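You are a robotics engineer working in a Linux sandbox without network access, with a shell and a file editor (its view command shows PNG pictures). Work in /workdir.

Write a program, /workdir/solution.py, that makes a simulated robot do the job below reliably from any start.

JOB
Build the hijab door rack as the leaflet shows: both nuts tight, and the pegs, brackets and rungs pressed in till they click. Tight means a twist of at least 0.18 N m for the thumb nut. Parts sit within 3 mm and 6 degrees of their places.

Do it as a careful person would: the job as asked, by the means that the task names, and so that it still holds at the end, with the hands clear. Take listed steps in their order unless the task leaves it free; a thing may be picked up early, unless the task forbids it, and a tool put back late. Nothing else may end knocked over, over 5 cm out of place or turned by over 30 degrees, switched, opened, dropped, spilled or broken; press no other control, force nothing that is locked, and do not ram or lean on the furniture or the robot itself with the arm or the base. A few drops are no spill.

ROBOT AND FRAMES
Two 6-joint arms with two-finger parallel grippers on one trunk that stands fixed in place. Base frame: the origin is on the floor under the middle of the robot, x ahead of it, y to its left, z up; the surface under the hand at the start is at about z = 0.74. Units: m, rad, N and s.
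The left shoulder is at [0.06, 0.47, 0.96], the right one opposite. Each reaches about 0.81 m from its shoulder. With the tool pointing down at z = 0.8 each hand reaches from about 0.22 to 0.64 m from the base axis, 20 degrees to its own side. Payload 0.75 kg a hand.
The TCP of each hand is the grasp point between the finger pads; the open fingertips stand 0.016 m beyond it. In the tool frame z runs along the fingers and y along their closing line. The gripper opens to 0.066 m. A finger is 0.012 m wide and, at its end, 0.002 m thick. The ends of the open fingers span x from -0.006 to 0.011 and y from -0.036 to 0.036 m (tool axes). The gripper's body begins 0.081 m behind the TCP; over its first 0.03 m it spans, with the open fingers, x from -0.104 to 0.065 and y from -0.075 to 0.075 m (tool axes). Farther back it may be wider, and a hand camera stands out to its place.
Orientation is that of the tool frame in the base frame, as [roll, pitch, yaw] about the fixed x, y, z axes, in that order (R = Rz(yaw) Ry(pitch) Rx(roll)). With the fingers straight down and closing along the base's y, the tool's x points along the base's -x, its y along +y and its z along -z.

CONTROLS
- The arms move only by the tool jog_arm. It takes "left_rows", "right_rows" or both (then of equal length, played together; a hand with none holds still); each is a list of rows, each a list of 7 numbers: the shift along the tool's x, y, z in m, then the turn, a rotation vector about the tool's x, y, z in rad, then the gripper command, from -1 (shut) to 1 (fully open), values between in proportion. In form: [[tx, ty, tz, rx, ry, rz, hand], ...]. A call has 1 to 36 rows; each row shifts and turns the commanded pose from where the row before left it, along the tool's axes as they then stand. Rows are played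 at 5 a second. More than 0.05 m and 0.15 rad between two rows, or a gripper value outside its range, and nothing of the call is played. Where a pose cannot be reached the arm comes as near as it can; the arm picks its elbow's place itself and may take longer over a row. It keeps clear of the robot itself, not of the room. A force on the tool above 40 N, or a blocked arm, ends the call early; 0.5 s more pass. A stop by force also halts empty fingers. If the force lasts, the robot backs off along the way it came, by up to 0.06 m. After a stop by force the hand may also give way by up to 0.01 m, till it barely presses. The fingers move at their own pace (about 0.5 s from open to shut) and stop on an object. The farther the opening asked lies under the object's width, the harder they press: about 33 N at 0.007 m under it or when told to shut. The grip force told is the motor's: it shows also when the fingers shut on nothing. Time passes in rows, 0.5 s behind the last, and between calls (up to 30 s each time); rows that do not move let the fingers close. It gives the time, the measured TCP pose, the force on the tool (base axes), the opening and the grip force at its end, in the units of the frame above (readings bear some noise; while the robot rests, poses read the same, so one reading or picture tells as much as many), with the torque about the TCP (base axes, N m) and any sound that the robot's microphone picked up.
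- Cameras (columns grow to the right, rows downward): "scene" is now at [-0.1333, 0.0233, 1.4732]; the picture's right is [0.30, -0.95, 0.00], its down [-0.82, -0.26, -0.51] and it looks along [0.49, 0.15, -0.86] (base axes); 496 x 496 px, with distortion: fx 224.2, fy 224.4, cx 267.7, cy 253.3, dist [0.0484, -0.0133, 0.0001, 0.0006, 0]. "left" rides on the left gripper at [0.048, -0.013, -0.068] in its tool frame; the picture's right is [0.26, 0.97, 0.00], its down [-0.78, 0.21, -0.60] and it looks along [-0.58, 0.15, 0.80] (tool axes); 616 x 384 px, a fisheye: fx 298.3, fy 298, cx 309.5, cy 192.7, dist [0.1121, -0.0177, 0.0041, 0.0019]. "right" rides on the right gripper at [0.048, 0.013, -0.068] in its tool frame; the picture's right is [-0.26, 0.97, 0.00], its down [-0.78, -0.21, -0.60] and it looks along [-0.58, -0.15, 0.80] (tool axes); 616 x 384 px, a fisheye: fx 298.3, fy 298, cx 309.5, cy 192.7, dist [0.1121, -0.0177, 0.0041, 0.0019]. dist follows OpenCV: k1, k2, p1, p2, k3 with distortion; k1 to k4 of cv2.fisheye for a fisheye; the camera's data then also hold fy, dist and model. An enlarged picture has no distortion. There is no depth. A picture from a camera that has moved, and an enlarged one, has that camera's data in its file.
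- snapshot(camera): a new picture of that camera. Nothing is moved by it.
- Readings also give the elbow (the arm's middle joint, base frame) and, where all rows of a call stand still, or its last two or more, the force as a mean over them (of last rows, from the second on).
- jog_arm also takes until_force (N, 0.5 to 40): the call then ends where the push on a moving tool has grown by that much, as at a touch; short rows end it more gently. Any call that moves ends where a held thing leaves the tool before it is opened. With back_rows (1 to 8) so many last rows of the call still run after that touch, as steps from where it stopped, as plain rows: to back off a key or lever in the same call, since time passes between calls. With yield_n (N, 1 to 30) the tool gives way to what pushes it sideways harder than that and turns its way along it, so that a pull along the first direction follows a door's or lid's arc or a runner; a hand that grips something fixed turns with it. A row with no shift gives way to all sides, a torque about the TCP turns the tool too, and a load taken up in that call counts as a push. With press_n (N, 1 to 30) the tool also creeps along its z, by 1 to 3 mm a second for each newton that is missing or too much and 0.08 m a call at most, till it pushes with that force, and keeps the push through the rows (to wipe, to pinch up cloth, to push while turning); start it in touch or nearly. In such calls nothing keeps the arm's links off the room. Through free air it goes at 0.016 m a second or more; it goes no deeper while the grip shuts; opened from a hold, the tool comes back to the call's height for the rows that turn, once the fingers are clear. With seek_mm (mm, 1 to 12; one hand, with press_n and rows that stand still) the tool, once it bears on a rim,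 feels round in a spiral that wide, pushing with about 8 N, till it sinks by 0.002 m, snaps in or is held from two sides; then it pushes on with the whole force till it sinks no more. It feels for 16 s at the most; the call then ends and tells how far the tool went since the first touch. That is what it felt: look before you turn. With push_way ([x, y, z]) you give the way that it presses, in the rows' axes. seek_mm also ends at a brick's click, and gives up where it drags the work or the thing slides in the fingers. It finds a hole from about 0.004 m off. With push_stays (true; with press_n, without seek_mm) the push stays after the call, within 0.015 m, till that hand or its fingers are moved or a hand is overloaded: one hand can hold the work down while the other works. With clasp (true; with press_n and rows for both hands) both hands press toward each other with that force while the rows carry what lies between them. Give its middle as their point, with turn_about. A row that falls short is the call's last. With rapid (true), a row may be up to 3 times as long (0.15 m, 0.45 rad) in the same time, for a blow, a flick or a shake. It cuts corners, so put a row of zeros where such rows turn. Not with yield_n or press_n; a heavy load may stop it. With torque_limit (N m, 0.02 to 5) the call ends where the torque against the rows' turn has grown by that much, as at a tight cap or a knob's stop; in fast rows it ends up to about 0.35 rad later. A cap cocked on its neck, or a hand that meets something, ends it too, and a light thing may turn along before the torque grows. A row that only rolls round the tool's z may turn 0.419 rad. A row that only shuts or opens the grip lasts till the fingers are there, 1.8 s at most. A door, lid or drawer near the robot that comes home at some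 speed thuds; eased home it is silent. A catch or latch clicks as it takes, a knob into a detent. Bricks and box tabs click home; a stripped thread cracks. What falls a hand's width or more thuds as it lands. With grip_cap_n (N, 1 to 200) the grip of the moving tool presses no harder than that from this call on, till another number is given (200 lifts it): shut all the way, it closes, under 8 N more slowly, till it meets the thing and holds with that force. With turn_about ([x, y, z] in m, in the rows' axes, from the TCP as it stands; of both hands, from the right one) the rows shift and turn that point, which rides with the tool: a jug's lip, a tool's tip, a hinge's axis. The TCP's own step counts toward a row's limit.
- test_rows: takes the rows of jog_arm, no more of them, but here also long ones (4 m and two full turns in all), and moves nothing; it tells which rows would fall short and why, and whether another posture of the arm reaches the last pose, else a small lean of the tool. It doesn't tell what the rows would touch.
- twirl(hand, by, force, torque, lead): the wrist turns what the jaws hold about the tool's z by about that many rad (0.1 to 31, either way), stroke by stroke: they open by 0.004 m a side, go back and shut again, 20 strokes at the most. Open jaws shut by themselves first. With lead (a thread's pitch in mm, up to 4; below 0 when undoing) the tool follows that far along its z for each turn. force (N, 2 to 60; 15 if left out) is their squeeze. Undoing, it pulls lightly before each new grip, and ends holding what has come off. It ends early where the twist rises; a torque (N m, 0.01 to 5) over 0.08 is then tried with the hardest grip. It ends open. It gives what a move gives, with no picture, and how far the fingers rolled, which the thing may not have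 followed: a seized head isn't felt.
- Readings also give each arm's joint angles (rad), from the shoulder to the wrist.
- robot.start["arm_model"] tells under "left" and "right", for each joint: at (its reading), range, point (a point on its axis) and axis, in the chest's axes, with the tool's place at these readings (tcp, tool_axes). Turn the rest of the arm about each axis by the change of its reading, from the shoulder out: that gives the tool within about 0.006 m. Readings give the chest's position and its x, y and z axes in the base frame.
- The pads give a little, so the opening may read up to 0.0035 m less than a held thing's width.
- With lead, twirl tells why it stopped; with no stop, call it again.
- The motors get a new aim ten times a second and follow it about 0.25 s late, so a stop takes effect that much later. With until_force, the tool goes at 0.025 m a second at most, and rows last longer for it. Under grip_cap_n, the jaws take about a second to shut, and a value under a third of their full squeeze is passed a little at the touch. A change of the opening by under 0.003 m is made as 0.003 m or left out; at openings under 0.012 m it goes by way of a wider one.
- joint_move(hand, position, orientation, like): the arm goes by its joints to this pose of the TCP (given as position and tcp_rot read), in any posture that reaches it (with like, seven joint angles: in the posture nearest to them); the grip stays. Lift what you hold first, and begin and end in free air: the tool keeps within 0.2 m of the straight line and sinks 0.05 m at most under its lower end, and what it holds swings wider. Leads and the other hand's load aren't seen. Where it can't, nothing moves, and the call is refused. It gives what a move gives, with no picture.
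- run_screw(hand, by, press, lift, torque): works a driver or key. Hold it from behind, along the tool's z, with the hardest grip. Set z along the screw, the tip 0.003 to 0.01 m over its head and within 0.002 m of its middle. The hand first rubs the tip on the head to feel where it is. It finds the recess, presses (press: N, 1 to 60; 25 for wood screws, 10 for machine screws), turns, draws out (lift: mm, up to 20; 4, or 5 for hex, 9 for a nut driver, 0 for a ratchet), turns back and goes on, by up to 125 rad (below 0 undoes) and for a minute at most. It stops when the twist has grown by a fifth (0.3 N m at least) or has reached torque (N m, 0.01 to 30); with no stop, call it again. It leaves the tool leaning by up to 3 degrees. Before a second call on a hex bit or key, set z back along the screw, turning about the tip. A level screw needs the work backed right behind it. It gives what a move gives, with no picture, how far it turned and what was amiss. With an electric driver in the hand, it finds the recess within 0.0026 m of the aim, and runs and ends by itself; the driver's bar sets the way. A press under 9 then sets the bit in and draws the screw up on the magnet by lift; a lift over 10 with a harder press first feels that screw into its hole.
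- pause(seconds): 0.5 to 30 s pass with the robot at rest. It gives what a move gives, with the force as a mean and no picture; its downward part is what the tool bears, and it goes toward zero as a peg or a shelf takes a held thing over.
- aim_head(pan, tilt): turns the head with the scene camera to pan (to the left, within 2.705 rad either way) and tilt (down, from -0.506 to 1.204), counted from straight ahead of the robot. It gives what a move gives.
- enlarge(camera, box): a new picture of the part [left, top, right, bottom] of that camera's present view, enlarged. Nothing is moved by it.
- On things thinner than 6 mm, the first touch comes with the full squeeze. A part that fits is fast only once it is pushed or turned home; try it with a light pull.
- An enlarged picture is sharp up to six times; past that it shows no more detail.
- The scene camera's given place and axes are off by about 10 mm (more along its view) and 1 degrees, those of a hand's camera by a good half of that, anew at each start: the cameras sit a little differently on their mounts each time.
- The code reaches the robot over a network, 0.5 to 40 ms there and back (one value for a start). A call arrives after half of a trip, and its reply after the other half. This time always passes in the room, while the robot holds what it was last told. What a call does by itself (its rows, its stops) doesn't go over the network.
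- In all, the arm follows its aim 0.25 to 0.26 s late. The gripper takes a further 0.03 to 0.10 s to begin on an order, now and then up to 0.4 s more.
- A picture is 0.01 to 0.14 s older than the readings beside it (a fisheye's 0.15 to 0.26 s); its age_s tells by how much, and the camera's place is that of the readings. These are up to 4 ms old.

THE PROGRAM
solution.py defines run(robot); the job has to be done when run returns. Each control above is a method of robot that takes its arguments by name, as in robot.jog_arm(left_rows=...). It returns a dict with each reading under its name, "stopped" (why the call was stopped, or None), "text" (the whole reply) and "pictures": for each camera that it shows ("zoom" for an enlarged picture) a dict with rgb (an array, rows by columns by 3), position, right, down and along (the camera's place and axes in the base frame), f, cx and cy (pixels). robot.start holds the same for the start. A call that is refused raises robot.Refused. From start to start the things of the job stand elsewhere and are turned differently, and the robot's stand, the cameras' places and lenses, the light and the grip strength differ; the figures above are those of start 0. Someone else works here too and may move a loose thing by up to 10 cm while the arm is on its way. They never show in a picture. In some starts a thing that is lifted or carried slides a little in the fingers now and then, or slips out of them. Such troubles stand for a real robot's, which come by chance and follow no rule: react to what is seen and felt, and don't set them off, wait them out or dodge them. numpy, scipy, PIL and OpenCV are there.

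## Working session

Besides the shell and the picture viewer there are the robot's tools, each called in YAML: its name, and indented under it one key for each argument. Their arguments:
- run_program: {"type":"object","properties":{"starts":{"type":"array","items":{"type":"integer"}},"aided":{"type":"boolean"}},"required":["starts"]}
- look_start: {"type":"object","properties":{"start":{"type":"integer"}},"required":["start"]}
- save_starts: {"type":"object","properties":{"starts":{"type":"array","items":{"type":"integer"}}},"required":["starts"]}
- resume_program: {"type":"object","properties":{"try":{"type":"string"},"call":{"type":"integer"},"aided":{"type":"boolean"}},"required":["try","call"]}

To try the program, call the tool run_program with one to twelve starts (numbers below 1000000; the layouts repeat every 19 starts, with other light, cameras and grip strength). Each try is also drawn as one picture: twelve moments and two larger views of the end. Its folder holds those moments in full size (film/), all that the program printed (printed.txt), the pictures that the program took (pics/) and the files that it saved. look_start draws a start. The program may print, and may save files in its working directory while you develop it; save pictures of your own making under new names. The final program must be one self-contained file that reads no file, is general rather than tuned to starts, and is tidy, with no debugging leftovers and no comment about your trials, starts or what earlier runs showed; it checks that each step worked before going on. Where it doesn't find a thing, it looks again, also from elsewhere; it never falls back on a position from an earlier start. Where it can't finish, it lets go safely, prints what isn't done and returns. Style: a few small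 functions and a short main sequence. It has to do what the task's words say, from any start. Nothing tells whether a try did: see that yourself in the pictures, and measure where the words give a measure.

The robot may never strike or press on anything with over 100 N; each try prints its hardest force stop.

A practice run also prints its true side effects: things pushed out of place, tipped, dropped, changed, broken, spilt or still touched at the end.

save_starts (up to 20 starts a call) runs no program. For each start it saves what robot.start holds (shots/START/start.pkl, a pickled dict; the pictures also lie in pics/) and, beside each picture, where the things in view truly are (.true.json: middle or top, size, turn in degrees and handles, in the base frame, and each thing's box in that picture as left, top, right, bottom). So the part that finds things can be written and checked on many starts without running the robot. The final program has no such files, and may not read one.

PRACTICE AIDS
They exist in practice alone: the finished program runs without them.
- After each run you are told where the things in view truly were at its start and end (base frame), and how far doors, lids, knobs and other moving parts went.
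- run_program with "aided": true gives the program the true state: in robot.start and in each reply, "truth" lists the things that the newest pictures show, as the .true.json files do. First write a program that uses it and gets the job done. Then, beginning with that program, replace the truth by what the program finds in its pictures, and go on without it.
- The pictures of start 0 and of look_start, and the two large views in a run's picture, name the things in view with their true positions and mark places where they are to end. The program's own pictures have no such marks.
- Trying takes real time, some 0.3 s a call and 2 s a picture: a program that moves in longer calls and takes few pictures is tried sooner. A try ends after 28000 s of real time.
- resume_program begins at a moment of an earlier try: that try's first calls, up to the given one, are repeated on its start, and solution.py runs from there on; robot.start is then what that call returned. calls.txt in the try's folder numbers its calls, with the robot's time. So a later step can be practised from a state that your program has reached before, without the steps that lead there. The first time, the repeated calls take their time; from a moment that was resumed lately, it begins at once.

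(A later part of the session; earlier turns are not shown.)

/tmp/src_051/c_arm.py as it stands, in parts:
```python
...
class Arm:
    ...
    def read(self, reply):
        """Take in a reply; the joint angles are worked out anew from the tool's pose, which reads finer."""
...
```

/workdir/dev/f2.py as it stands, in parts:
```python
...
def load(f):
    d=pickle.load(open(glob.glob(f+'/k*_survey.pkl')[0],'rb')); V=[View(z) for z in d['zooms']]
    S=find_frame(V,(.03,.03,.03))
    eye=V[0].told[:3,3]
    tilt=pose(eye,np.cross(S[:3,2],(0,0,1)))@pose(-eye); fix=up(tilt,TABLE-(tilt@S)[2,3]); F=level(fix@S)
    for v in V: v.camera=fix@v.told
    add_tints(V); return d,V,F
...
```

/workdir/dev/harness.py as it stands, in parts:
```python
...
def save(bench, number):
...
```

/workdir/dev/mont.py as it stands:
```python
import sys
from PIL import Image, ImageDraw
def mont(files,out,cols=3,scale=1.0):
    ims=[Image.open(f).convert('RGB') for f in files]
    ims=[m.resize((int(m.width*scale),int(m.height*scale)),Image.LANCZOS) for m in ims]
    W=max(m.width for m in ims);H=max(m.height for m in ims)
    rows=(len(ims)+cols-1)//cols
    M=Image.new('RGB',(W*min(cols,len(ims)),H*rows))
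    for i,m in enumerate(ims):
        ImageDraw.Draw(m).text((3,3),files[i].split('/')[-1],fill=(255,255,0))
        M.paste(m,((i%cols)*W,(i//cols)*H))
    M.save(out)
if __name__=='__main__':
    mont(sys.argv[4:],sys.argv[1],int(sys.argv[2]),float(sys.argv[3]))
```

```bash
cd /workdir && cat src/c_arm.py
```

```text
# ---------------------------------------------------------------- an arm

JOINTS = [0, 1, 3, 4, 5, 6]
# Per joint: sag and play (fixed, and per metre of lever), room kept to its limits, and stiffness (N m / rad).
SAG = np.array([[0, 0.25, -0.57, 0, 0, 0], [0, 2.7, 0, 1.8, 1.8, 0]]) * DEG
PLAY = np.array([[0.24, 0.2, 0.5, 0.17, 0.19, 0.38], [0, -1.05, 0, 0, 0, 0]]) * DEG
MARGIN = np.array([0.08, 0.005, 0.08, 0.08, 0.08, 0.08])
STIFFNESS = np.array([100, 280, 280, 25, 110, 10])


def difference(A, B):
    """The shift and the turn from pose A to pose B, in the base's axes."""
    return np.r_[B[:3, 3] - A[:3, 3], cv2.Rodrigues(B[:3, :3] @ A[:3, :3].T)[0].ravel()]


class Trouble(Exception):
    """A step went wrong, and may be tried again."""


class Blocked(Trouble):
    """The hand came down on something unforeseen."""


class Arm:
    """One arm. Poses are true ones: the readings' errors are learnt from pictures and taken out."""

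    def __init__(self, robot, hand):
        self.robot, self.hand = robot, hand
        model, chest = robot.start['arm_model'][hand], np.array(robot.start['chest position'])
        self.rest, self.limits = np.array(model['at'])[JOINTS], np.array(model['range'])[JOINTS].T
        self.points, self.axes = np.array(model['point'])[JOINTS] + chest, unit(np.array(model['axis'])[JOINTS])
        self.screws = np.zeros((6, 4, 4))
        self.screws[:, :3, :3] = np.cross(np.eye(3), self.axes[:, None])
        self.screws[:, :3, 3] = np.cross(self.points, self.axes)
        self.tip = pose(model['tcp'] + chest, Rotation.from_matrix(np.array(model['tool_axes']).T).as_matrix())
        self.errors, self.base, self.offsets, self.sights = np.zeros(12), np.eye(4), np.zeros(6), []
        self.opening, self.way, self.hover, self.snaps = OPEN, np.zeros(6), 0.0, 0
        self.read(robot.start)
        self.mount = inv(self.tool) @ View(robot.start['pictures'][hand]).told

    def chain(self, q):
        """The tool's pose as it reads at these joint angles, and its Jacobian."""
        T, points, axes = np.eye(4), [], []
        for screw, point, axis, angle in zip(self.screws, self.points, self.axes, q - self.rest):
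            points.append(T[:3, :3] @ point + T[:3, 3])
            axes.append(T[:3, :3] @ axis)
            T = T + T @ screw @ (np.sin(angle) * np.eye(4) + (1 - np.cos(angle)) * screw)
        T = T @ self.tip
        return T, np.r_[np.cross(axes, T[:3, 3] - points).T, np.transpose(axes)]

    def unchain(self, goal, q):
        """Joint angles near q at which the tool reads as goal, or None."""
        for _ in range(40):
            T, J = self.chain(q)
            miss = difference(T, goal)
            if np.abs(miss).max() < 1e-6:
                return q
            step = np.linalg.solve(J.T @ J + 1e-5 * np.eye(6), J.T @ miss)
            q = q + step * min(1, 0.5 / np.abs(step).max())
            q[2] = max(q[2], 0.1)

    def solve(self, T, near=None):
        """The joint readings that bring the tool to the true pose T, or None."""
        q = self.unchain(inv(self.base) @ T, self.rest if near is None else near + self.offsets)
        if q is not None:
            q = wrap(q - self.offsets)
            if ((q > self.limits[0] + MARGIN) & (q < self.limits[1] - MARGIN)).all():
                return q

    def strain(self, poses):
        """How awkward each of these tool poses is: far out, close in, near the trunk, leaning or turned away."""
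        wrists = poses[:, :3, 3] - 0.2 * poses[:, :3, 2] - apply(self.base, self.points[1])
        out, far = np.linalg.norm(wrists[:, :2], axis=1), np.linalg.norm(wrists, axis=1)
        x, z = (poses[:, k, :3] @ HAND.T + poses[:, k, 3:] for k in (0, 2))
        room = (x + np.maximum(z - 0.85, 0)).min(1)
        lean = np.arccos(np.clip(-poses[:, 2, 2], -1, 1))
        away = wrap(np.arctan2(-poses[:, 1, 0], -poses[:, 0, 0]) - np.arctan2(wrists[:, 1], wrists[:, 0]))
        terms = np.array([(far - 0.555) / 0.02, (0.28 - out) / 0.06, (0.19 - room) / 0.012,
                          lean / 0.4, abs(poses[:, 2, 1]) / 0.25, abs(away) / 1.5])
        return np.where(far > 0.596, np.inf, (np.maximum(terms, 0) ** 2).sum(0))

    def reaches(self, T):
        postures = [self.solve(up(T, height)) for height in (-0.005, 0.05)]
        return all(q is not None and q[4] > 0.3 for q in postures)

    def nearer(self, T):
        """T, drawn as far toward the shoulder as it takes to reach it."""
        poses = (pose((self.points[1] - T[:3, 3]) * (part, part, 0)) @ T for part in np.arange(0, 0.5, 0.02))
        return next((S for S in poses if self.strain(S[None])[0] < 12 and self.reaches(S)), T)

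    def read(self, reply):
        """Take in a reply; the joint angles are worked out anew from the tool's pose, which reads finer."""
        self.reply = {key.replace(self.hand + '_', ''): value for key, value in reply.items()}
        told = pose(self.reply['position'], Rotation.from_euler('xyz', self.reply['tcp_rot']).as_matrix())
        rough = np.array(self.reply['joint angles'])[JOINTS]
        fine = self.unchain(told, rough)
        self.q = fine if fine is not None and np.abs(fine - rough).max() < 0.02 else rough
        self.gap = self.reply['finger_gap']

    def place(self, q):
        return self.base @ self.chain(q + self.offsets)[0]

    @property
    def tool(self):
        return self.place(self.q)

    @property
    def goal(self):
        return self.place(self.plan)

    def call(self, control, **options):
        self.read(getattr(self.robot, control)(**options))
        self.snaps += 'snap' in self.reply['text'].partition('heard')[2]

    def jog(self, steps):
        rows = [[*map(float, step), 2 * self.opening / OPEN - 1] for step in steps]
        self.call('jog_arm', **{self.hand + '_rows': rows})

    def aim(self, q):
        """The joint angles to ask for, so that the joints come to rest at q for all their sag and friction."""
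        self.way = np.clip(0.8 * self.way + (q + self.bias - self.asked) / (0.3 * DEG), -1, 1)
        self.plan, self.asked, lever = q, q + self.bias, self.chain(q)[1][2]
        return self.asked + SAG[0] + SAG[1] * lever + (PLAY[0] + PLAY[1] * lever) * self.way

    def posture(self, T, near=None):
        q = self.solve(T, near)
        if q is None:
            raise Trouble(f'the {self.hand} arm cannot reach there')
        return q

    def travel(self, T):
        """Go through free air to T, by the joints."""
        self.asked, self.bias = self.q, np.zeros(6)
        self.lead = self.aim(self.posture(T))
        goal = self.chain(self.lead)[0]
        self.call('joint_move', hand=self.hand, position=goal[:3, 3].tolist(),
                  orientation=Rotation.from_matrix(goal[:3, :3]).as_euler('xyz').tolist(),
                  like=np.insert(self.lead, 2, 0).tolist())
        self.go_on()

    def go_on(self):
        if self.reply['stopped']:
            raise Trouble(self.reply['stopped'])

    def follow(self, leads):
        """Play the way through these postures; if the arm falls short, reckon on from where it is."""
        poses, short = [self.chain(self.lead)[0]], False
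        for q in leads:
            count = int(np.linalg.norm(difference(poses[-1], self.chain(q)[0]) / np.repeat([0.045, 0.135], 3))) + 1
            poses += [self.chain(between)[0] for between in np.linspace(self.lead, q, count + 1)[1:]]
            self.lead = q
        steps = [twist(inv(a) @ b) for a, b in zip(poses, poses[1:])]
        for k in range(0, len(steps), 36):
            self.jog(steps[k:k + 36])
            self.go_on()
            short = short or 'out of reach' in self.reply['text']
        if short:
            self.travel(self.tool)

    def route(self, first, T, pace):
        """The postures on the straight way from the posture first to T, turning as the joints allow."""
        last, start = self.posture(T), self.place(first)[:3, 3]
        count = int(max(np.linalg.norm(T[:3, 3] - start) / pace, np.linalg.norm(last - first) / 0.09)) + 1
        for part in np.arange(1, count + 1) / count:
            q = first + (last - first) * part
            yield self.posture(pose(start + (T[:3, 3] - start) * part, self.place(q)[:3, :3]), q)

    def line(self, *goals, pace=0.025):
        """Go straight from goal to goal."""
        routes, leads = [[self.plan]], []
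        for T in goals:
            routes.append(list(self.route(routes[-1][-1], T, pace)))
        for T, route in zip(goals, routes[1:]):
            if np.linalg.norm((T - self.goal)[:3, 3]) > 0.05:
                self.bias = np.zeros(6)
            leads += [self.aim(q) for q in route]
        self.follow(leads)

    def rise(self, height):
        """Go straight up from wherever a touch has left the tool, and take up the reckoning again."""
        count = int(height / 0.015) + 1
        self.jog([[*self.tool[2, :3] * height / count, 0, 0, 0]] * count)
        self.travel(self.tool)

    def bear(self, forces, point):
        """Push with about these forces in turn at this point of the tool, as far down as it now is."""
        T, J = self.chain(self.q + self.offsets)
        lever = T[:3, :3] @ point
        q = self.posture(up(self.goal, -self.miss(point)[2] - self.hover), self.plan)
        self.asked = q + self.bias
        rest = self.aim(q)
        self.follow([rest + J.T @ np.r_[force, np.cross(lever, force)] / STIFFNESS for force in forces])

    def press(self, travel):
        """Bear down on what the shut fingertips touch, harder and harder, till it snaps in."""
        floor, before = apply(self.tool, TIP)[2] - travel, self.snaps
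        for force in range(8, 45, 5):
            self.bear([(0, 0, -force)] * 2, TIP)
            note('  press', force, self.reply['contact_force'], self.miss(TIP) / MM, apply(self.tool, TIP)[2] / MM)  # DEV
            astray = np.linalg.norm(self.miss(TIP)[:2]) > 4 * MM or apply(self.tool, TIP)[2] < floor
            if self.snaps > before or astray or np.linalg.norm(self.reply['contact_force']) > 34:
                break
        self.bear([(0, 0, 0)], TIP)

    def miss(self, point):
        return apply(self.goal, point) - apply(self.tool, point)

    def steer(self, point, drop=0.0):
        """Take out most of how far this point of the tool is off sideways, while going down by drop."""
        T, J = self.chain(self.q + self.offsets)
        ease = np.array([0.1, drop > 0, drop > 0, 2, 2, 0])
        sway = (J[:3] + np.cross(J[3:].T, T[:3, :3] @ point).T) * ease
        fix = self.miss(point) * [0.7, 0.7, 0]
        fix /= max(1, np.linalg.norm(fix) / (2 * MM))
        self.bias = self.bias + ease * (sway.T @ np.linalg.solve(sway @ sway.T + 0.004 * np.eye(3), fix))
        self.line(up(self.goal, -drop))
        if self.reply['contact_force'][2] > 20:
            raise Blocked('the hand has met something')

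    def land(self, T, point, tolerance, beyond=0.0):
        """Come down to T in small steps, with this point of the tool true sideways.

        The joints stick and jump when they turn round, so a poor approach is begun again from above.
        """
        for tries in range(4):
            self.bias = np.zeros(6)
            self.line(up(T, 0.026), up(T, 0.014))
            for _ in range(9):
                gap, aside = apply(self.tool, point)[2] - apply(T, point)[2], np.linalg.norm(self.miss(point)[:2])
                if gap < 4 * MM:
                    break
                self.steer(point, 3 * MM)
            note('  land', gap / MM, self.miss(point) / MM)  # DEV
            if aside < tolerance * (1 + tries / 5):
                break
        self.hover = np.clip(-self.miss(point)[2], 0, 2 * MM)
        self.line(up(self.goal, -gap - beyond))

    def centre(self, T, point):
        """Go to T near by, but keep the height, and stay there with this point of the tool true sideways."""
        self.line(up(T, (self.goal - T)[2, 3]))
        self.relax()
        for _ in range(5):
            if np.linalg.norm(self.miss(point)[:2]) > MM:
                self.steer(point)

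    def relax(self):
        """Take off the extra that the last move needed against friction, lest the joints creep on."""
        self.way = np.zeros(6)
        self.follow([self.aim(self.plan)])

    def wind(self, angle):
        """Roll the hand about its own axis; above zero tightens."""
        count = int(abs(angle) / 0.41) + 1
        self.plan, self.asked, self.lead = (q - np.eye(6)[5] * angle for q in (self.plan, self.asked, self.lead))
        self.jog([np.eye(6)[5] * angle / count] * count + [np.zeros(6)] * 2)
        self.go_on()

    def grip(self, opening):
        self.opening = opening
        self.jog([np.zeros(6)] * 2)
        self.go_on()

    def look(self):
        self.call('pause', seconds=0.5)
        view = View(self.robot.snapshot(camera=self.hand)['pictures'][self.hand], self.tool @ self.mount)
        view.blinds = [(solid.at(self.tool), MM) for solid in finger_shape(self.gap).solids]
        return view

    def find_mount(self):
        """Learn where the camera truly sits on the hand, from the fingers' edges in its picture."""
        view = View(self.robot.snapshot(camera=self.hand)['pictures'][self.hand], self.mount)
        T, match = locate(view, finger_shape(self.gap), np.eye(4), np.eye(4), (7, 6, 8, 0.6, 0.6, 0.6), 40000, 30)
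        if match < 0.62:
            raise Trouble(f'the {self.hand} fingers are not to be made out')
        self.mount = inv(T) @ self.mount

    def mounted(self, errors):
        return pose(self.points[0] + errors[:3], errors[3:6]) @ pose(-self.points[0])

    def learn(self, camera):
        """Refit the joints' offsets, knowing where the camera now truly is."""
        self.sights.append((self.q, camera @ inv(self.mount)))
        noise = np.repeat([MM, 0.3 * DEG], 3)
        spread = np.r_[0.015, 0.015, 0.003, [0.008] * 3, [0.06] * 6]

        def misses(x):
            base = self.mounted(x)
            return np.r_[np.ravel([difference(base @ self.chain(q + x[6:])[0], T) / noise
                                   for q, T in self.sights]), x / spread]
        x = least_squares(misses, self.errors, loss='soft_l1').x
        self.errors, self.base, self.offsets = x, self.mounted(x), x[6:]
        note('learn', x[:3] / MM, x[3:] / DEG, 'res', misses(x)[:-12].reshape(-1, 6).std(0))  # DEV
```

```bash
cd /workdir && python3 /tmp/rg.py; python3 - <<'E'
import json,glob,numpy as np
for s in range(19):
    th={}
    for f in glob.glob(f'/workdir/shots/{s}/pics/*.true.json'):
        for t in json.load(open(f))['things']: th[(t['name'],tuple(t['centre']))]=t
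    tr=[t for t in th.values() if 'tray' in t['name'] or 'rung' in t['name'] and t['name']!='rung']
    R=sorted([t for t in th.values() if t['name']=='rung'],key=lambda t:-t['centre'][1])
    if s==0: print(set(k[0] for k in th)); print(tr)
    t=tr[0]; a=np.radians(R[0]['yaw']); u=np.array([np.cos(a),np.sin(a)]); v=np.array([-u[1],u[0]])
    print(s,np.round(t['centre'][:2],3),round(t['yaw']),round(R[0]['yaw']),[(round(1000*(np.array(r['centre'][:2])-t['centre'][:2])@u),round(1000*(np.array(r['centre'][:2])-t['centre'][:2])@v)) for r in R])
E
```

```text
 0 [ 0.46 -0.1 ] [0.39 0.2 ]  l 2.9/ 60/10 r    -       r10.3/120/30 | l 7.1/ 60/25 r 7.8/ 60/35 r 7.2/120/20 | l    -       r 5.2/ 60/25 r 5.9/120/15
 1 [ 0.46 -0.09] [0.39 0.22]  l 2.2/ 30/15 r    -       r11.8/120/35 | l 4.9/ 60/20 r10.0/ 60/35 r 8.2/120/25 | l    -       r 6.3/ 60/30 r 6.4/120/15
 2 [ 0.46 -0.08] [0.39 0.23]  l 1.7/ 30/10 r    -       r12.9/120/35 | l 4.2/ 60/15 r    -       r 8.9/120/25 | l    -       r 7.1/ 60/35 r 6.8/120/20
 3 [ 0.51 -0.09] [0.39 0.22]  l 4.1/ 60/20 r    -       r12.0/120/30 | l 8.6/ 60/30 r 9.6/ 60/35 r 8.0/120/25 | l    -       r 6.1/ 60/30 r 6.2/120/15
 4 [ 0.57 -0.08] [0.39 0.23]  l 5.8/ 60/25 r    -       r12.9/120/40 | l    -       r    -       r 9.0/120/25 | l    -       r 7.2/ 60/35 r 6.7/120/20
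 5 [ 0.46 -0.09] [0.39 0.21]  l 2.5/ 30/15 r    -       r11.2/120/35 | l 5.9/ 60/25 r 8.8/ 60/35 r 7.8/120/25 | l    -       r 5.7/ 60/30 r 6.0/120/15
 6 [ 0.44 -0.1 ] [0.39 0.21]  l 2.4/ 30/15 r    -       r11.1/120/35 | l 6.5/ 60/20 r 8.7/ 60/35 r 7.8/120/25 | l    -       r 5.6/ 60/30 r 6.0/120/15
 7 [ 0.44 -0.1 ] [0.39 0.21]  l 2.2/ 30/10 r    -       r10.7/120/30 | l 5.2/ 60/20 r 8.2/ 60/35 r 7.5/120/20 | l    -       r 5.4/ 60/30 r 6.0/120/15
 8 [ 0.44 -0.08] [0.39 0.23]  l 1.6/ 30/10 r    -       r27.5/120/35 | l 3.4/ 60/15 r    -       r 9.3/120/30 | l 8.2/ 60/25 r 7.5/ 60/35 r 7.1/120/20
 9 [ 0.48 -0.1 ] [0.39 0.21]  l 3.1/ 60/10 r    -       r10.7/120/30 | l 7.0/ 60/25 r 8.2/ 60/35 r 7.5/120/20 | l    -       r 5.4/ 60/30 r 5.9/120/15
10 [ 0.45 -0.1 ] [0.39 0.2 ]  l 2.5/ 30/15 r    -       r10.2/120/30 | l 6.1/ 60/25 r 7.7/ 60/35 r 7.2/120/20 | l    -       r 5.0/ 60/25 r 5.8/120/10
11 [ 0.47 -0.09] [0.39 0.22]  l 2.4/ 30/15 r    -       r11.8/120/35 | l 5.4/ 60/20 r10.0/ 60/35 r 8.2/120/25 | l    -       r 6.4/ 60/30 r 6.4/120/15
12 [ 0.5  -0.09] [0.39 0.22]  l 3.7/ 60/15 r    -       r11.3/120/35 | l 8.4/ 60/30 r 9.2/ 60/35 r 7.9/120/25 | l    -       r 5.9/ 60/30 r 6.1/120/15
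13 [ 0.46 -0.09] [0.39 0.21]  l 2.5/ 30/15 r    -       r11.2/120/35 | l 5.9/ 60/25 r 8.8/ 60/35 r 7.8/120/25 | l    -       r 5.7/ 60/30 r 6.0/120/15
14 [ 0.46 -0.09] [0.39 0.21]  l 2.5/ 30/15 r    -       r11.1/120/35 | l 5.9/ 60/25 r 8.8/ 60/35 r 7.8/120/25 | l    -       r 5.7/ 60/30 r 6.0/120/15
15 [ 0.46 -0.13] [0.36 0.17]  l 4.9/ 60/20 r 7.4/ 60/35 r 7.0/120/20 | l    -       r 4.4/ 60/25 r 5.4/120/10 | l    -       r 3.0/ 60/15 r 4.8/120/ 5
16 [ 0.46 -0.1 ] [0.39 0.21]  l 2.5/ 30/15 r    -       r11.4/120/35 | l 5.5/ 60/20 r 9.2/ 60/35 r 8.0/120/25 | l    -       r 5.9/ 60/30 r 6.1/120/15
17 [ 0.49 -0.07] [0.39 0.23]  l 2.3/ 30/15 r    -       r12.4/120/35 | l 5.1/ 60/20 r    -       r 8.5/120/25 | l    -       r 6.8/ 60/35 r 6.7/120/20
18 [ 0.45 -0.1 ] [0.39 0.22]  l 2.6/ 30/15 r    -       r11.9/120/35 | l 7.3/ 60/25 r10.2/ 60/35 r 8.2/120/25 | l    -       r 6.4/ 60/30 r 6.4/120/15
{'rung', 'scarf peg', 'hanging plate', 'rung bracket', 'rack frame'}
[{'name': 'rung bracket', 'centre': [0.448, -0.211, 0.761], 'size': [0.016, 0.026, 0.042], 'yaw': -89.0, 'tilt': 0, 'foot_top_z': [0.74, 0.782], 'box': [-11, 81, 22, 110]}, {'name': 'rung bracket', 'centre': [0.359, -0.174, 0.761], 'size': [0.016, 0.026, 0.042], 'yaw': -100.0, 'tilt': 0, 'foot_top_z': [0.74, 0.782], 'box': [-8, 24, 29, 57]}, {'name': 'rung bracket', 'centre': [0.494, -0.184, 0.761], 'size': [0.016, 0.026, 0.042], 'yaw': -83.0, 'tilt': 0, 'foot_top_z': [0.74, 0.782], 'box': [7, 109, 32, 134]}, {'name': 'rung bracket', 'centre': [0.483, -0.146, 0.761], 'size': [0.016, 0.026, 0.042], 'yaw': -86.0, 'tilt': 0, 'foot_top_z': [0.74, 0.782], 'box': [21, 103, 51, 131]}, {'name': 'rung bracket', 'centre': [0.612, -0.178, 0.761], 'size': [0.016, 0.026, 0.042], 'yaw': -90.0, 'tilt': 0, 'foot_top_z': [0.74, 0.782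]}, {'name': 'rung bracket', 'centre': [0.554, -0.183, 0.761], 'size': [0.016, 0.026, 0.042], 'yaw': -98.0, 'tilt': 0, 'foot_top_z': [0.74, 0.782]}]
0 [ 0.448 -0.211] -89 1 [(11, 202), (11, 154), (10, 106)]
1 [ 0.307 -0.131] -65 -1 [(153, 142), (152, 94), (152, 46)]
2 [ 0.331 -0.17 ] -114 1 [(125, 186), (125, 138), (126, 90)]
3 [ 0.301 -0.173] -61 -2 [(211, 183), (210, 135), (210, 87)]
4 [ 0.288 -0.102] -116 -1 [(279, 127), (279, 80), (279, 32)]
5 [ 0.324 -0.189] -128 0 [(141, 192), (141, 144), (141, 96)]
6 [ 0.33  -0.185] -101 3 [(117, 173), (117, 125), (116, 77)]
7 [ 0.291 -0.162] -98 -1 [(146, 159), (146, 111), (146, 63)]
8 [ 0.359 -0.18 ] -80 -4 [(74, 199), (75, 152), (75, 103)]
9 [ 0.307 -0.176] -66 0 [(168, 174), (168, 126), (168, 78)]
10 [ 0.358 -0.183] -90 0 [(89, 175), (89, 127), (89, 79)]
11 [ 0.376 -0.193] -98 -1 [(92, 203), (92, 155), (92, 107)]
12 [ 0.297 -0.078] -114 1 [(204, 78), (204, 30), (204, -18)]
13 [ 0.314 -0.178] -89 0 [(151, 181), (151, 133), (151, 85)]
14 [ 0.302 -0.131] -126 0 [(163, 134), (163, 86), (163, 38)]
15 [ 0.319 -0.231] -84 4 [(150, 189), (150, 141), (150, 93)]
16 [ 0.338 -0.19 ] -127 -2 [(119, 194), (119, 146), (120, 98)]
17 [ 0.298 -0.153] -129 1 [(195, 177), (194, 129), (194, 81)]
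18 [ 0.293 -0.174] -110 5 [(166, 158), (166, 110), (166, 62)]
```

```bash
cd /workdir && ls runs/054/ | head; ls runs/054/*156* | head -30; ls runs/054/*156*/v*stock*
```

```text
ls: cannot access 'runs/054/': No such file or directory
ls: cannot access 'runs/054/*156*': No such file or directory
ls: cannot access 'runs/054/*156*/v*stock*': No such file or directory
```

```bash
cd /workdir && ls runs | tail -8; ls runs/054*156* | head -40
```

```text
052_start135
053_start116
054_start131
054_start136
054_start137
054_start141
054_start154
054_start156
calls.txt
film
film.png
k0009_survey.pkl
k0035_survey.pkl
k0063_survey.pkl
k0089_state0.pkl
k0089_survey.pkl
k0123_state1.pkl
k0165_state2.pkl
k0341_state3.pkl
k0489_state4.pkl
k0510_survey.pkl
k0552_state5.pkl
k0606_state6.pkl
k0651_state7.pkl
k0702_state8.pkl
k0750_state9.pkl
k0797_state10.pkl
k0868_state11.pkl
k0954_state12.pkl
k1025_state13.pkl
k1079_state14.pkl
k1128_state15.pkl
k1135_survey.pkl
k1194_state16.pkl
k1201_survey.pkl
k1261_survey.pkl
k1266_survey.pkl
k1269_examine.pkl
k1276_survey.pkl
k1336_survey.pkl
k1341_survey.pkl
k1344_examine.pkl
k1351_survey.pkl
k1411_survey.pkl
k1416_survey.pkl
k1419_examine.pkl
k1426_survey.pkl
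k1486_survey.pkl
```

```bash
cd /workdir && ls runs/054_start156 | grep -i -E 'stock|loose' | tail -14; cat src/d_find.py
```

```text
v0873_loose.jpg
v0909_loose.jpg
v0959_loose.jpg
v0983_loose.jpg
v1030_loose.jpg
v1082_loose.jpg
v1138_loose.jpg
v1204_loose.jpg
v1279_loose.jpg
v1354_loose.jpg
v1429_loose.jpg
v1504_loose.jpg
v1579_loose.jpg
v1643_loose.jpg


# ---------------------------------------------------------------- finding things with the head's camera

TILES = [(0.21, 0.23), (0.52, 0.18), (-0.13, 0.22)]  # strips of the table: middle and half width along y
NEAR, FAR, WALL = 0.22, 0.76, 0.66
FLAT = np.array([0.005, 0.005, 1e-4, 1e-3, 1e-3, 0.15])


def moved(T, offsets):
    poses = np.tile(T, (len(offsets), 1, 1))
    poses[:, :3, 3] += offsets
    return poses


def level(T):
    return shift(*T[:2, 3], TABLE) @ spin(heading(T))


def zoom(robot, scene, y, half):
    uv = scene.pixels(grid((NEAR, FAR), (y - half, y + half), TABLE))
    middle, size = (uv.max(0) + uv.min(0)) / 2, np.ptp(uv, axis=0).max() / 2
    return View(robot.enlarge(camera='scene', box=np.r_[middle - size, middle + size].tolist())['pictures']['zoom'])


def find_frame(views, spread):
    """The frame's pose; spread tells how far the pictures' own pose may be off in height and tilt."""
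    spots = grid(np.arange(0.3, 0.62, 0.012), np.arange(0.05, 0.38, 0.012), TABLE)
    spots = spots[np.argsort(np.linalg.norm(spots - spots.mean(0), axis=1))]
    guesses = np.array([moved(spin(angle * DEG), spots) for angle in range(0, 360, 4)])
    scores = np.concatenate([views[0].rate(FRAME, poses, 9) for poses in guesses])
    guesses = guesses.reshape(-1, 4, 4)[np.argsort(-scores)[:16]]
    spread = [0.03, 0.03, *spread, 0.1]
    T = max((fit(views[:1], FRAME, T, spread, (12, 6, 3, 1.5)) for T in guesses), key=MATCH)[0]
    T, match, _ = fit(views, FRAME, T, spread, (3, 1.5, 0.8))
    note('frame found', match, mm(T))  # DEV
    if match < 0.55:
        raise Trouble('the frame is not to be seen')
    return T


def add_tints(views):
    """Give each picture the hue of its pixels, counted from that of the table top."""
    for view in views:
        view.tints = -np.diff(np.log(view.image + 4), axis=2)
    uv = views[0].pixels(grid(np.arange(0.3, 0.65, 0.005), np.arange(0.05, 0.4, 0.005), TABLE))
    u, v = uv[views[0].inside(uv)].astype(int).T
    wood = np.median(views[0].tints[v, u], 0)
    for view in views:
        view.tints = view.tints - wood


def like(view, tint):
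    width = 0.07 + 0.25 * np.linalg.norm(tint)
    return np.exp(-0.5 * (np.linalg.norm(view.tints - tint, axis=2) / width) ** 4)[None]


def wooden(view):
    return np.linalg.norm(view.tints - (0.03, 0.08), axis=2) < 0.16


def guess_parts(view, kind, rests, y, half):
    """The poses in one picture at which both colour and edges suggest such a part, with their scores."""
    colour, found = like(view, kind.tint), []
    steps = np.arange(-0.04, 0.04, 3.3 * MM if kind.hull.radius < 0.1 else 5 * MM)
    offsets = grid(steps, steps)
    offsets = offsets[np.argsort(np.linalg.norm(offsets, axis=1))]
    for cell in grid(np.arange(NEAR + 0.04, FAR, 0.08), np.arange(y - half + 0.04, y + half, 0.08)):
        for rest in rests:
            poses = moved(kind.centred(rest, cell), offsets)
            shares = view.lookup(colour, poses, kind.core)
            if shares.max() > 0.5:
                poses, shares = poses[shares > 0.5], shares[shares > 0.5]
                scores = view.rate(kind.shape, poses, 3, 48) * np.sqrt(shares)
                found += [(scores[i], poses[i], view) for i in np.argsort(-scores)[:5]]
    return found


def judge(view, kind, T):
    """Fit a guess, and score it by its edges, its colour and the wood round it."""
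    foot = shift(*kind.middle(T))
    S, match, _ = fit([view], kind.shape.at(inv(foot) @ T), foot, FLAT, (3, 1.5, 0.8), 2.0)
    T = S @ inv(foot) @ T
    mask = np.zeros(view.rgb.shape[:2], np.uint8)
    cv2.fillConvexPoly(mask, cv2.convexHull(view.pixels(apply(T, kind.dots)).round().astype(np.int32)), 1)
    round_it = cv2.dilate(mask, np.ones((13, 13))) > cv2.dilate(mask, np.ones((5, 5)))
    wood = max((wooden(view) & round_it).sum() / (round_it.sum() + 1), 0.3)
    colour = view.lookup(like(view, kind.tint), T[None], kind.core)[0]
    return np.sqrt(match * view.rate(kind.shape, T[None], 1)[0] * colour * wood), T


def find_parts(views, kind, rests, count, taken):
    """Up to count parts of this kind that lie in one of these ways, and not where there are solids already."""
    rests = kind.headings(rests, int(np.clip(4 * MM / kind.hull.radius / DEG, 3, 15)))
    guesses = [guess for view, tile in zip(views, TILES) for guess in guess_parts(view, kind, rests, *tile)]
    tried, fits, parts = np.zeros((0, 3)), [], []
    for _, T, view in sorted(guesses, key=lambda guess: -guess[0]):
        crowd = (np.linalg.norm(tried - kind.middle(T), axis=1) < 12 * MM).sum()
        if len(fits) < 20 * count + 50 and crowd < 4 and is_free(kind, T, taken):
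            tried = np.r_[tried, [kind.middle(T)]]
            fits.append(judge(view, kind, T))
    for score, T in sorted(fits, key=lambda found: -found[0]):
        if score > 0.25 and is_free(kind, T, taken + [kind.hull.at(S) for S in parts]):
            parts.append(T)
            if len(parts) < count + 2:  # DEV
                note('  part', kind.name, score, kind.middle(T) / MM, T[2, 2], heading(T) / DEG)  # DEV
    return parts[:count]


def is_free(kind, T, solids):
    core = apply(T, kind.core)
    return all(solid.depth(core).min() > 0 for solid in solids)


def find_edge(view):
    """How far ahead the table's top begins."""
    light = view.image.sum(2)
    top = (wooden(view) & (light > 0.72 * np.median(light[wooden(view)]))).astype(float)[None]
    xs = np.arange(0.18, 0.34, 0.002)
    shares = view.lookup(top, moved(np.eye(4), grid(xs, [0])), grid([0], np.arange(0.08, 0.36, 0.01), TABLE))
    return xs[np.argmax(shares > 0.6)]


def find_clutter(views, known):
    """Points in the bulky things that are neither table nor known, taken to be as tall as they may be."""
    points = []
    for view, (y, half) in zip(views, TILES):
        strange = (np.linalg.norm(view.tints, axis=2) > 0.13).astype(np.uint8)
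        bulky = cv2.morphologyEx(cv2.medianBlur(strange, 9), cv2.MORPH_OPEN, disc(33))
        column = grid(np.arange(NEAR + 0.08, FAR, 0.008), np.arange(y - half - 0.1, y + half, 0.008), TABLE)
        column = column[cKDTree(known[:, :2]).query(column[:, :2])[0] > 0.035]
        for _ in range(7):
            column = column[view.lookup(bulky[None], moved(np.eye(4), column), np.zeros((1, 3))) > 0]
            points.append(column)
            column = column + (0, 0, 0.01)
    points = np.concatenate(points)
    wall = points[(points[:, 1] > WALL) & (points[:, 2] == TABLE)]
    return np.concatenate([points] + [wall + (0, 0, z) for z in np.arange(0.08, 0.25, 0.02)])
```

```bash
cd /workdir && python3 - <<'E'
import pickle
from PIL import Image
d=pickle.load(open('runs/054_start156/k0009_survey.pkl','rb'))
print([z['rgb'].shape for z in d['zooms']])
Image.fromarray(d['zooms'][2]['rgb']).save('/tmp/z.png')
E
python3 dev/mont.py /tmp/mo.png 2 1 /tmp/z.png runs/054_start156/v1204_loose.jpg
```

```text
[(496, 496, 3), (496, 496, 3), (496, 496, 3)]
```

View /tmp/mo.png

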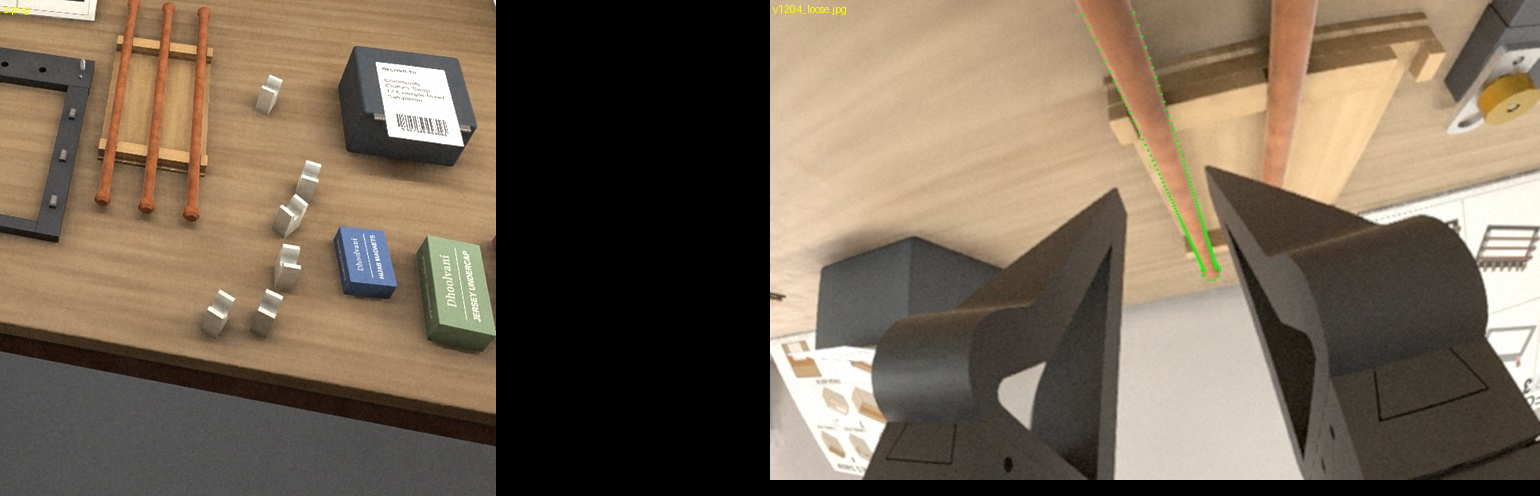

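```bash
cd /workdir && sed -n 1,175p src/a_core.py | grep -n -A32 'class View'; grep -n -E 'FETCH rung|sighted|gripped|part rung' runs/054_start156/notes.txt | tail -42 | cut -c1-170
```

```text
639:[1341]   part rung 0.70 [559.94 -61.48 786.3 ] 1.00 177.19
640:[1341]   part rung 0.66 [562.61 -15.4  786.3 ] 1.00 177.35
643:[1351] sighted 0.00 [-12.94  -1.12   0.    -0.     0.    -0.14]
644:[1351] sighted 0.00 [ 0.  0.  0.  0. -0.  0.]
645:[1351] FETCH rung right 8.93 [ 0.58 -0.02  0.76] [0.36 0.24 0.79] 35.00
651:[1396] gripped 9.60 12.00 [-7.03  2.16 -3.91  0.1  -0.21  2.72]
656:[1416]   part rung 0.71 [560.7  -59.76 786.3 ] 1.00 176.98
657:[1416]   part rung 0.70 [581.95 -14.72 759.  ] 1.00 176.72
658:[1416]   part rung 0.69 [562.31 -13.84 786.3 ] 1.00 176.74
659:[1416]   part rung 0.53 [450.9  250.29 759.01] 1.00 89.72
660:[1416]   part rung 0.52 [458.53 254.68 749.01] 1.00 89.74
663:[1426] sighted 0.00 [ 0.  0.  0.  0. -0.  0.]
664:[1426] sighted 0.00 [ 1.13 -0.06 -0.    0.    0.01 -0.54]
665:[1426] FETCH rung left 8.92 [ 0.58 -0.02  0.76] [0.36 0.24 0.79] 30.00
671:[1471] gripped 9.60 12.00 [-6.55 -1.29 -4.4   0.14 -0.29 -1.85]
676:[1491]   part rung 0.71 [582.63 -15.65 759.  ] 1.00 177.12
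677:[1491]   part rung 0.70 [562.34 -61.17 786.3 ] 1.00 177.00
678:[1491]   part rung 0.67 [562.95 -14.68 786.3 ] 1.00 177.13
679:[1491]   part rung 0.53 [447.85 249.68 763.  ] 1.00 89.69
680:[1491]   part rung 0.52 [458.48 248.02 749.  ] 1.00 89.76
683:[1501] sighted 0.00 [ 0.  0.  0.  0. -0.  0.]
684:[1501] sighted 0.00 [ 1.17 -0.18 -0.    0.    0.01 -0.66]
685:[1501] FETCH rung left 9.33 [ 0.58 -0.02  0.76] [0.36 0.24 0.79] 30.00
691:[1546] gripped 9.20 12.00 [-7.19 -2.43 -4.38  0.65 -0.16 -1.85]
696:[1566]   part rung 0.70 [590.19 -18.65 749.  ] 1.00 177.49
697:[1566]   part rung 0.70 [580.03 -18.09 763.  ] 1.00 177.48
698:[1566]   part rung 0.70 [563.86 -63.26 786.3 ] 1.00 177.10
699:[1566]   part rung 0.68 [563.25 -17.15 786.3 ] 1.00 177.47
700:[1566]   part rung 0.53 [447.79 248.18 763.  ] 1.00 89.72
703:[1576] sighted 0.00 [ 0.  0.  0.  0. -0.  0.]
704:[1576] sighted 0.00 [-8.38  0.49 -0.    0.   -0.   -0.43]
705:[1576] FETCH rung right 8.88 [ 0.59 -0.02  0.76] [0.36 0.24 0.79] 35.00
710:[1611] gripped 9.60 12.00 [-7.85  2.75 -3.08 -0.   -1.18  1.69]
715:[1630]   part rung 0.72 [562.   -65.84 786.3 ] 1.00 -2.15
716:[1630]   part rung 0.70 [578.14 -21.5  759.  ] 1.00 177.93
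717:[1630]   part rung 0.67 [558.67 -20.18 786.3 ] 1.00 177.97
718:[1630]   part rung 0.53 [447.7  237.96 763.  ] 1.00 89.80
719:[1630]   part rung 0.52 [458.41 242.52 749.  ] 1.00 89.85
722:[1640] sighted 0.40 [ 5.   -3.68  0.    0.   -0.01 -0.49]
723:[1640] sighted 0.00 [ 0.63  0.28  0.    0.    0.   -0.14]
724:[1640] FETCH rung left 9.62 [ 0.58 -0.02  0.76] [0.36 0.24 0.79] 30.00
729:[1675] gripped 10.70 12.00 [-6.11 -4.19 -2.7   0.39 -1.41 -0.42]
```

```bash
cd /workdir && grep -n -B1 -A48 '^class View' src/a_core.py; sed -n 600,660p runs/054_start156/notes.txt | cut -c1-150
```

```text
196-
197:class View:
198-    """A picture with its lens and the camera's pose."""
199-
200-    def __init__(self, picture, camera=None):
201-        self.rgb = np.asarray(picture['rgb'])
202-        self.image = cv2.GaussianBlur(self.rgb.astype(np.float32), (0, 0), 0.6)
203-        self.focal = np.array([picture['f'], picture.get('fy', picture['f'])])
204-        self.middle = np.array([picture['cx'], picture['cy']])
205-        self.dist = np.array(picture.get('dist', np.zeros(4)))
206-        self.fisheye = picture.get('model') == 'fisheye'
207-        axes = Rotation.from_matrix(np.array([picture[k] for k in ('right', 'down', 'along')]).T)
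208-        self.told = pose(picture['position'], axes.as_matrix())
209-        self.camera = self.told if camera is None else camera
210-        self.blinds, self.fields = [], {}
211-        self.picture = picture  # DEV
212-
213-    def pixels(self, points):
214-        """Where these points show in the picture."""
215-        p = (points - self.camera[:3, 3]) @ self.camera[:3, :3]
216-        r = np.hypot(p[..., 0], p[..., 1]) + 1e-12
217-        t = np.arctan2(r, p[..., 2]) if self.fisheye else r / np.maximum(p[..., 2], 1e-6)
218-        k = self.dist if self.fisheye else (*self.dist[:2], 0, 0)
219-        t2 = np.minimum(t * t, 3)
220-        bent = t * (1 + t2 * (k[0] + t2 * (k[1] + t2 * (k[2] + t2 * k[3]))))
221-        return self.middle + self.focal * p[..., :2] * (bent / r)[..., None]
222-
223-    def inside(self, uv, border=4):
224-        return ((uv > border) & (uv < np.array(self.rgb.shape[1::-1]) - 1 - border)).all(-1)
225-
226-    def samples(self, shape, T, spacing=3.0):
227-        """Points and directions (in the shape's axes) along those of its edges that show."""
228-        eye = apply(inv(T), self.camera[:3, 3])
229-        index = np.flatnonzero(shape.outline(eye))
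230-        a, b = shape.edges[index, 0], shape.edges[index, 1]
231-        nearest = a + (b - a) * np.clip(((eye - a) * (b - a)).sum(1) / ((b - a) ** 2).sum(1), 0.25, 0.75)[:, None]
232-        sight = nearest - eye
233-        length = np.linalg.norm(np.cross(b - a, sight), axis=1) / (sight ** 2).sum(1) * self.focal[0]
234-        ends = np.cumsum(np.minimum(length, 600))
235-        marks = np.arange(spacing / 2, ends.max(initial=0), spacing)
236-        i = np.searchsorted(ends, marks)
237-        part = ((ends[i] - marks) / np.minimum(length[i], 600))[:, None]
238-        points = b[i] + (a[i] - b[i]) * part
239-        keep = self.inside(self.pixels(apply(T, points)))
240-        for solid in shape.solids:
241-            keep[keep] = ~solid.hides(eye, points[keep], -0.1 * MM)
242-        for solid, margin in self.blinds:
243-            keep[keep] = ~solid.hides(self.camera[:3, 3], apply(T, points[keep]), margin)
244-        return points[keep], unit(b - a)[i][keep]
245-
[1194]   locate 0.83 357 [-0.    0.65 -1.8  -0.25  0.08  0.05]
[1194] lies rung 0.83 [-0.    0.65 -1.8  -0.25  0.08  0.05]
[1194] DONE 15 rung 1450.60
[1201] frame found 0.73 [394.58 236.26 740.3    0.03   0.09 -90.19]
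[1201] sighted 0.83 [-0.37  1.14 -0.    0.   -0.02 -0.51]
[1201] sighted 0.00 [-0.43  1.08 -0.    0.   -0.   -0.53]
[1201] FETCH rung right 8.91 [ 0.58 -0.07  0.76] [0.36 0.24 0.79] 35.00
[1204]   locate 0.64 230 [-0.03 -0.62  0.22 -0.    0.02 -0.11]
[1214]   land 7.12 [ -2.67  -1.01 -20.09]
[1224]   land 7.31 [ -2.86  -1.72 -20.29]
[1234]   land 6.16 [ -2.41  -0.52 -19.14]
[1244]   land 6.53 [ -1.7   -1.16 -19.43]
[1246] gripped 18.10 12.00 [-8.68  1.76 -1.69 -0.66 -1.01  2.81]
[1246] TROUBLE the rung is not in the fingers install/fetch/take
[1261] frame found 0.73 [394.56 236.24 740.34   0.01   0.07 -90.22]
[1266] frame found 0.73 [394.61 236.28 740.26   0.03   0.09 -90.19]
[1266]   part rung 0.73 [578.54 -65.93 759.  ] 1.00 177.74
[1266]   part rung 0.71 [558.92 -63.   786.3 ] 1.00 177.76
[1266]   part rung 0.67 [561.28 -16.78 786.3 ] 1.00 177.48
[1266]   part rung 0.53 [447.8  248.69 763.  ] 1.00 89.71
[1266]   part rung 0.52 [458.44 238.95 749.  ] 1.00 89.80
[1269] EXAMINED rung 0.75 [578.53 -65.88 757.6 ] [-0.   -0.02  1.  ]
[1276] frame found 0.72 [394.6  236.26 740.29   0.02   0.07 -90.21]
[1276] sighted 0.00 [-11.44  -2.08   0.01   0.     0.01   0.15]
[1276] sighted 0.81 [ 0.98 -0.21  0.    0.   -0.03  0.01]
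[1276] FETCH rung right 8.91 [ 0.58 -0.07  0.76] [0.36 0.24 0.79] 35.00
[1279]   locate 0.63 232 [-0.02 -0.64  0.27  0.    0.03  0.02]
[1289]   land 8.46 [ -2.31  -1.35 -21.45]
[1299]   land 8.51 [ -1.87  -1.86 -21.51]
[1309]   land 8.52 [ -1.43  -1.61 -21.46]
[1319]   land 8.52 [ -1.87  -1.74 -21.5 ]
[1321] gripped 9.60 12.00 [-8.36  2.99 -4.17 -0.01 -1.52  1.57]
[1322]   >> jog_arm stopped in row 4 (right hand): the held thing left the tool; the commanded pose is now the measured one []
[1322] TROUBLE stopped in row 4 (right hand): the held thing left the tool; the commanded pose is now the measured one install/fetch/take/line/follow/
[1336] frame found 0.73 [394.61 236.26 740.25   0.02   0.08 -90.2 ]
[1341] frame found 0.72 [394.55 236.25 740.35   0.     0.08 -90.21]
[1341]   part rung 0.73 [576.59 -63.89 763.  ] 1.00 177.14
[1341]   part rung 0.72 [586.85 -65.33 749.  ] 1.00 177.11
[1341]   part rung 0.70 [589.53 -16.82 749.  ] 1.00 177.32
[1341]   part rung 0.70 [559.94 -61.48 786.3 ] 1.00 177.19
[1341]   part rung 0.66 [562.61 -15.4  786.3 ] 1.00 177.35
[1344] EXAMINED rung 0.75 [576.58 -61.07 750.3 ] [0.04 0.01 1.  ]
[1351] frame found 0.73 [394.56 236.24 740.35   0.02   0.09 -90.2 ]
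[1351] sighted 0.00 [-12.94  -1.12   0.    -0.     0.    -0.14]
[1351] sighted 0.00 [ 0.  0.  0.  0. -0.  0.]
[1351] FETCH rung right 8.93 [ 0.58 -0.02  0.76] [0.36 0.24 0.79] 35.00
[1354]   locate 0.66 209 [ 0.13  7.15  0.23  0.    0.03 -1.77]
[1364]   land 7.11 [ -1.84  -1.03 -20.11]
[1374]   land 7.27 [ -2.21  -1.32 -20.27]
[1384]   land 7.16 [ -2.49  -1.17 -20.24]
[1394]   land 7.14 [ -2.41  -1.25 -20.47]
[1396] gripped 9.60 12.00 [-7.03  2.16 -3.91  0.1  -0.21  2.72]
[1397]   >> jog_arm stopped in row 4 (right hand): the held thing left the tool; the commanded pose is now the measured one []
[1397] TROUBLE stopped in row 4 (right hand): the held thing left the tool; the commanded pose is now the measured one install/fetch/take/line/follow/
[1411] frame found 0.73 [394.57 236.26 740.32   0.01   0.08 -90.2 ]
[1416] frame found 0.72 [394.62 236.29 740.25   0.02   0.07 -90.2 ]
[1416]   part rung 0.71 [560.7  -59.76 786.3 ] 1.00 176.98
[1416]   part rung 0.70 [581.95 -14.72 759.  ] 1.00 176.72
[1416]   part rung 0.69 [562.31 -13.84 786.3 ] 1.00 176.74
[1416]   part rung 0.53 [450.9  250.29 759.01] 1.00 89.72
[1416]   part rung 0.52 [458.53 254.68 749.01] 1.00 89.74
```

```bash
cd /workdir && cat > /tmp/bp.py <<'E'
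import pickle,sys,glob
exec(open('/workdir/src/a_core.py').read())
from PIL import Image
d=pickle.load(open('runs/054_start156/k0009_survey.pkl','rb'))
z=d['zooms'][2]
def bp(z,u,v,h):
    r=np.array(z['along'])+np.array(z['right'])*(u-z['cx'])/z['f']+np.array(z['down'])*(v-z['cy'])/z['f']
    p=np.array(z['position']); return p+r*(h-p[2])/r[2]
for n,u,v in(('near end',147,214),('near rail n',130,153),('near rail f',130,143),('far rail n',145,48),('far rail f',145,38),('far end',169,3)):
    print(n,bp(z,u,v,.759).round(3))
Image.fromarray(z['rgb'][0:240,70:240]).resize((170*4,960),Image.BICUBIC).save('/tmp/z.png')
print([ (t['name'],t['centre']) for t in d['truth'] or [] if t['name']=='rung'])
E
python3 /tmp/bp.py; python3 - <<'E'
import json,glob
for f in glob.glob('/workdir/shots/4/pics/*scene.true.json'):
    j=json.load(open(f)); print(j.keys())
    for t in j['things']:
        if t['name']=='rung': print(t)
E
```

```text
near end [ 0.422 -0.033  0.759]
near rail n [ 0.504 -0.007  0.759]
near rail f [ 0.519 -0.006  0.759]
far rail n [ 0.689 -0.012  0.759]
far rail f [ 0.708 -0.01   0.759]
far end [ 0.789 -0.038  0.759]
[]
dict_keys(['time_s', 'things'])
{'name': 'rung', 'centre': [0.569, 0.02, 0.759], 'size': [0.344, 0.018, 0.018], 'yaw': -1.0, 'tilt': 0, 'foot_top_z': [0.75, 0.768], 'box': [312, 212, 331, 276]}
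{'name': 'rung', 'centre': [0.568, -0.027, 0.759], 'size': [0.344, 0.018, 0.018], 'yaw': -1.0, 'tilt': 0, 'foot_top_z': [0.75, 0.768], 'box': [325, 258, 333, 280]}
{'name': 'rung', 'centre': [0.568, -0.075, 0.759], 'size': [0.344, 0.018, 0.018], 'yaw': -1.0, 'tilt': 0, 'foot_top_z': [0.75, 0.768], 'box': [339, 232, 350, 283]}
```

View /tmp/z.png

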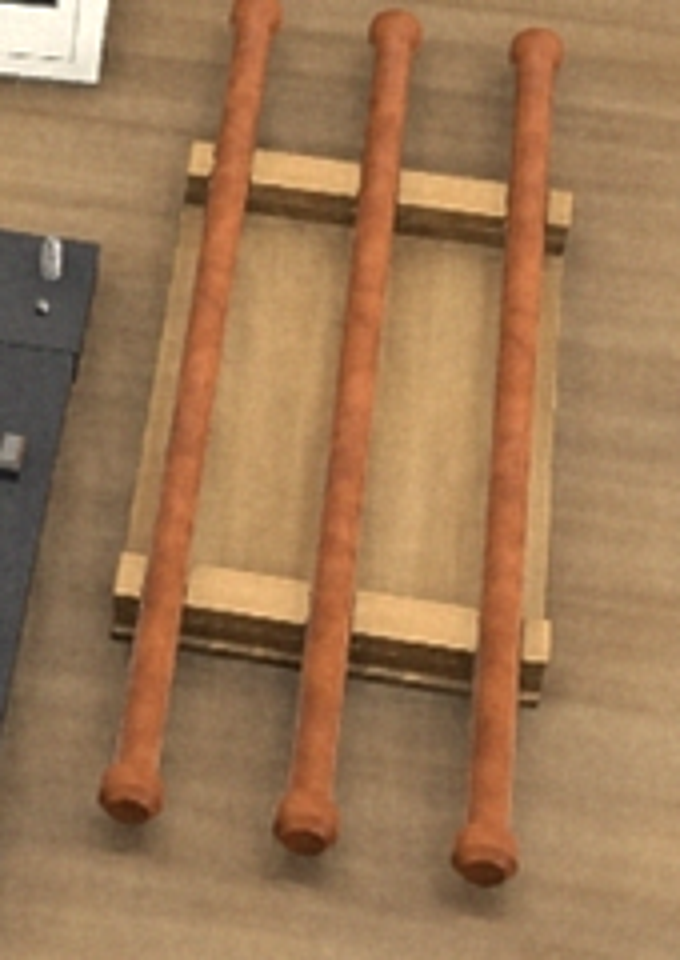

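```bash
cd /workdir && for b in 048 050 052 054; do grep -H ' land ' runs/${b}_*/notes.txt | awk '{ if ($3>=4) print $1,$2,$3,$4,$5,$6,$7,$8 }' | sed 's/runs.//; s/.notes.txt//' ; done | awk '{split($1,a,":"); c[a[1]]++; l[a[1]]=l[a[1]]" "a[2]"/"$3} END{for(k in c) print k,c[k],substr(l[k],1,200)}' | sort; cat runs/048_*/notes.txt runs/050_*/notes.txt | grep -c ' land '
```

```text
048_start87 1  [1282]/4.00
048_start89 1  [100]/4.00
048_start99 1  [1009]/4.00
054_start137 11  [1235]/7.75 [1245]/7.45 [1255]/6.65 [1265]/6.80 [1310]/7.63 [1320]/7.66 [1330]/7.53 [1340]/7.50 [1385]/7.23 [1395]/7.14 [1405]/7.54
054_start141 1  [1379]/4.00
054_start156 26  [1214]/7.12 [1224]/7.31 [1234]/6.16 [1244]/6.53 [1289]/8.46 [1299]/8.51 [1309]/8.52 [1319]/8.52 [1364]/7.11 [1374]/7.27 [1384]/7.16 [1394]/7.14 [1439]/7.22 [1449]/6.99 [1459]/7.12 [1469]/7.04 [1514]/
2239
```

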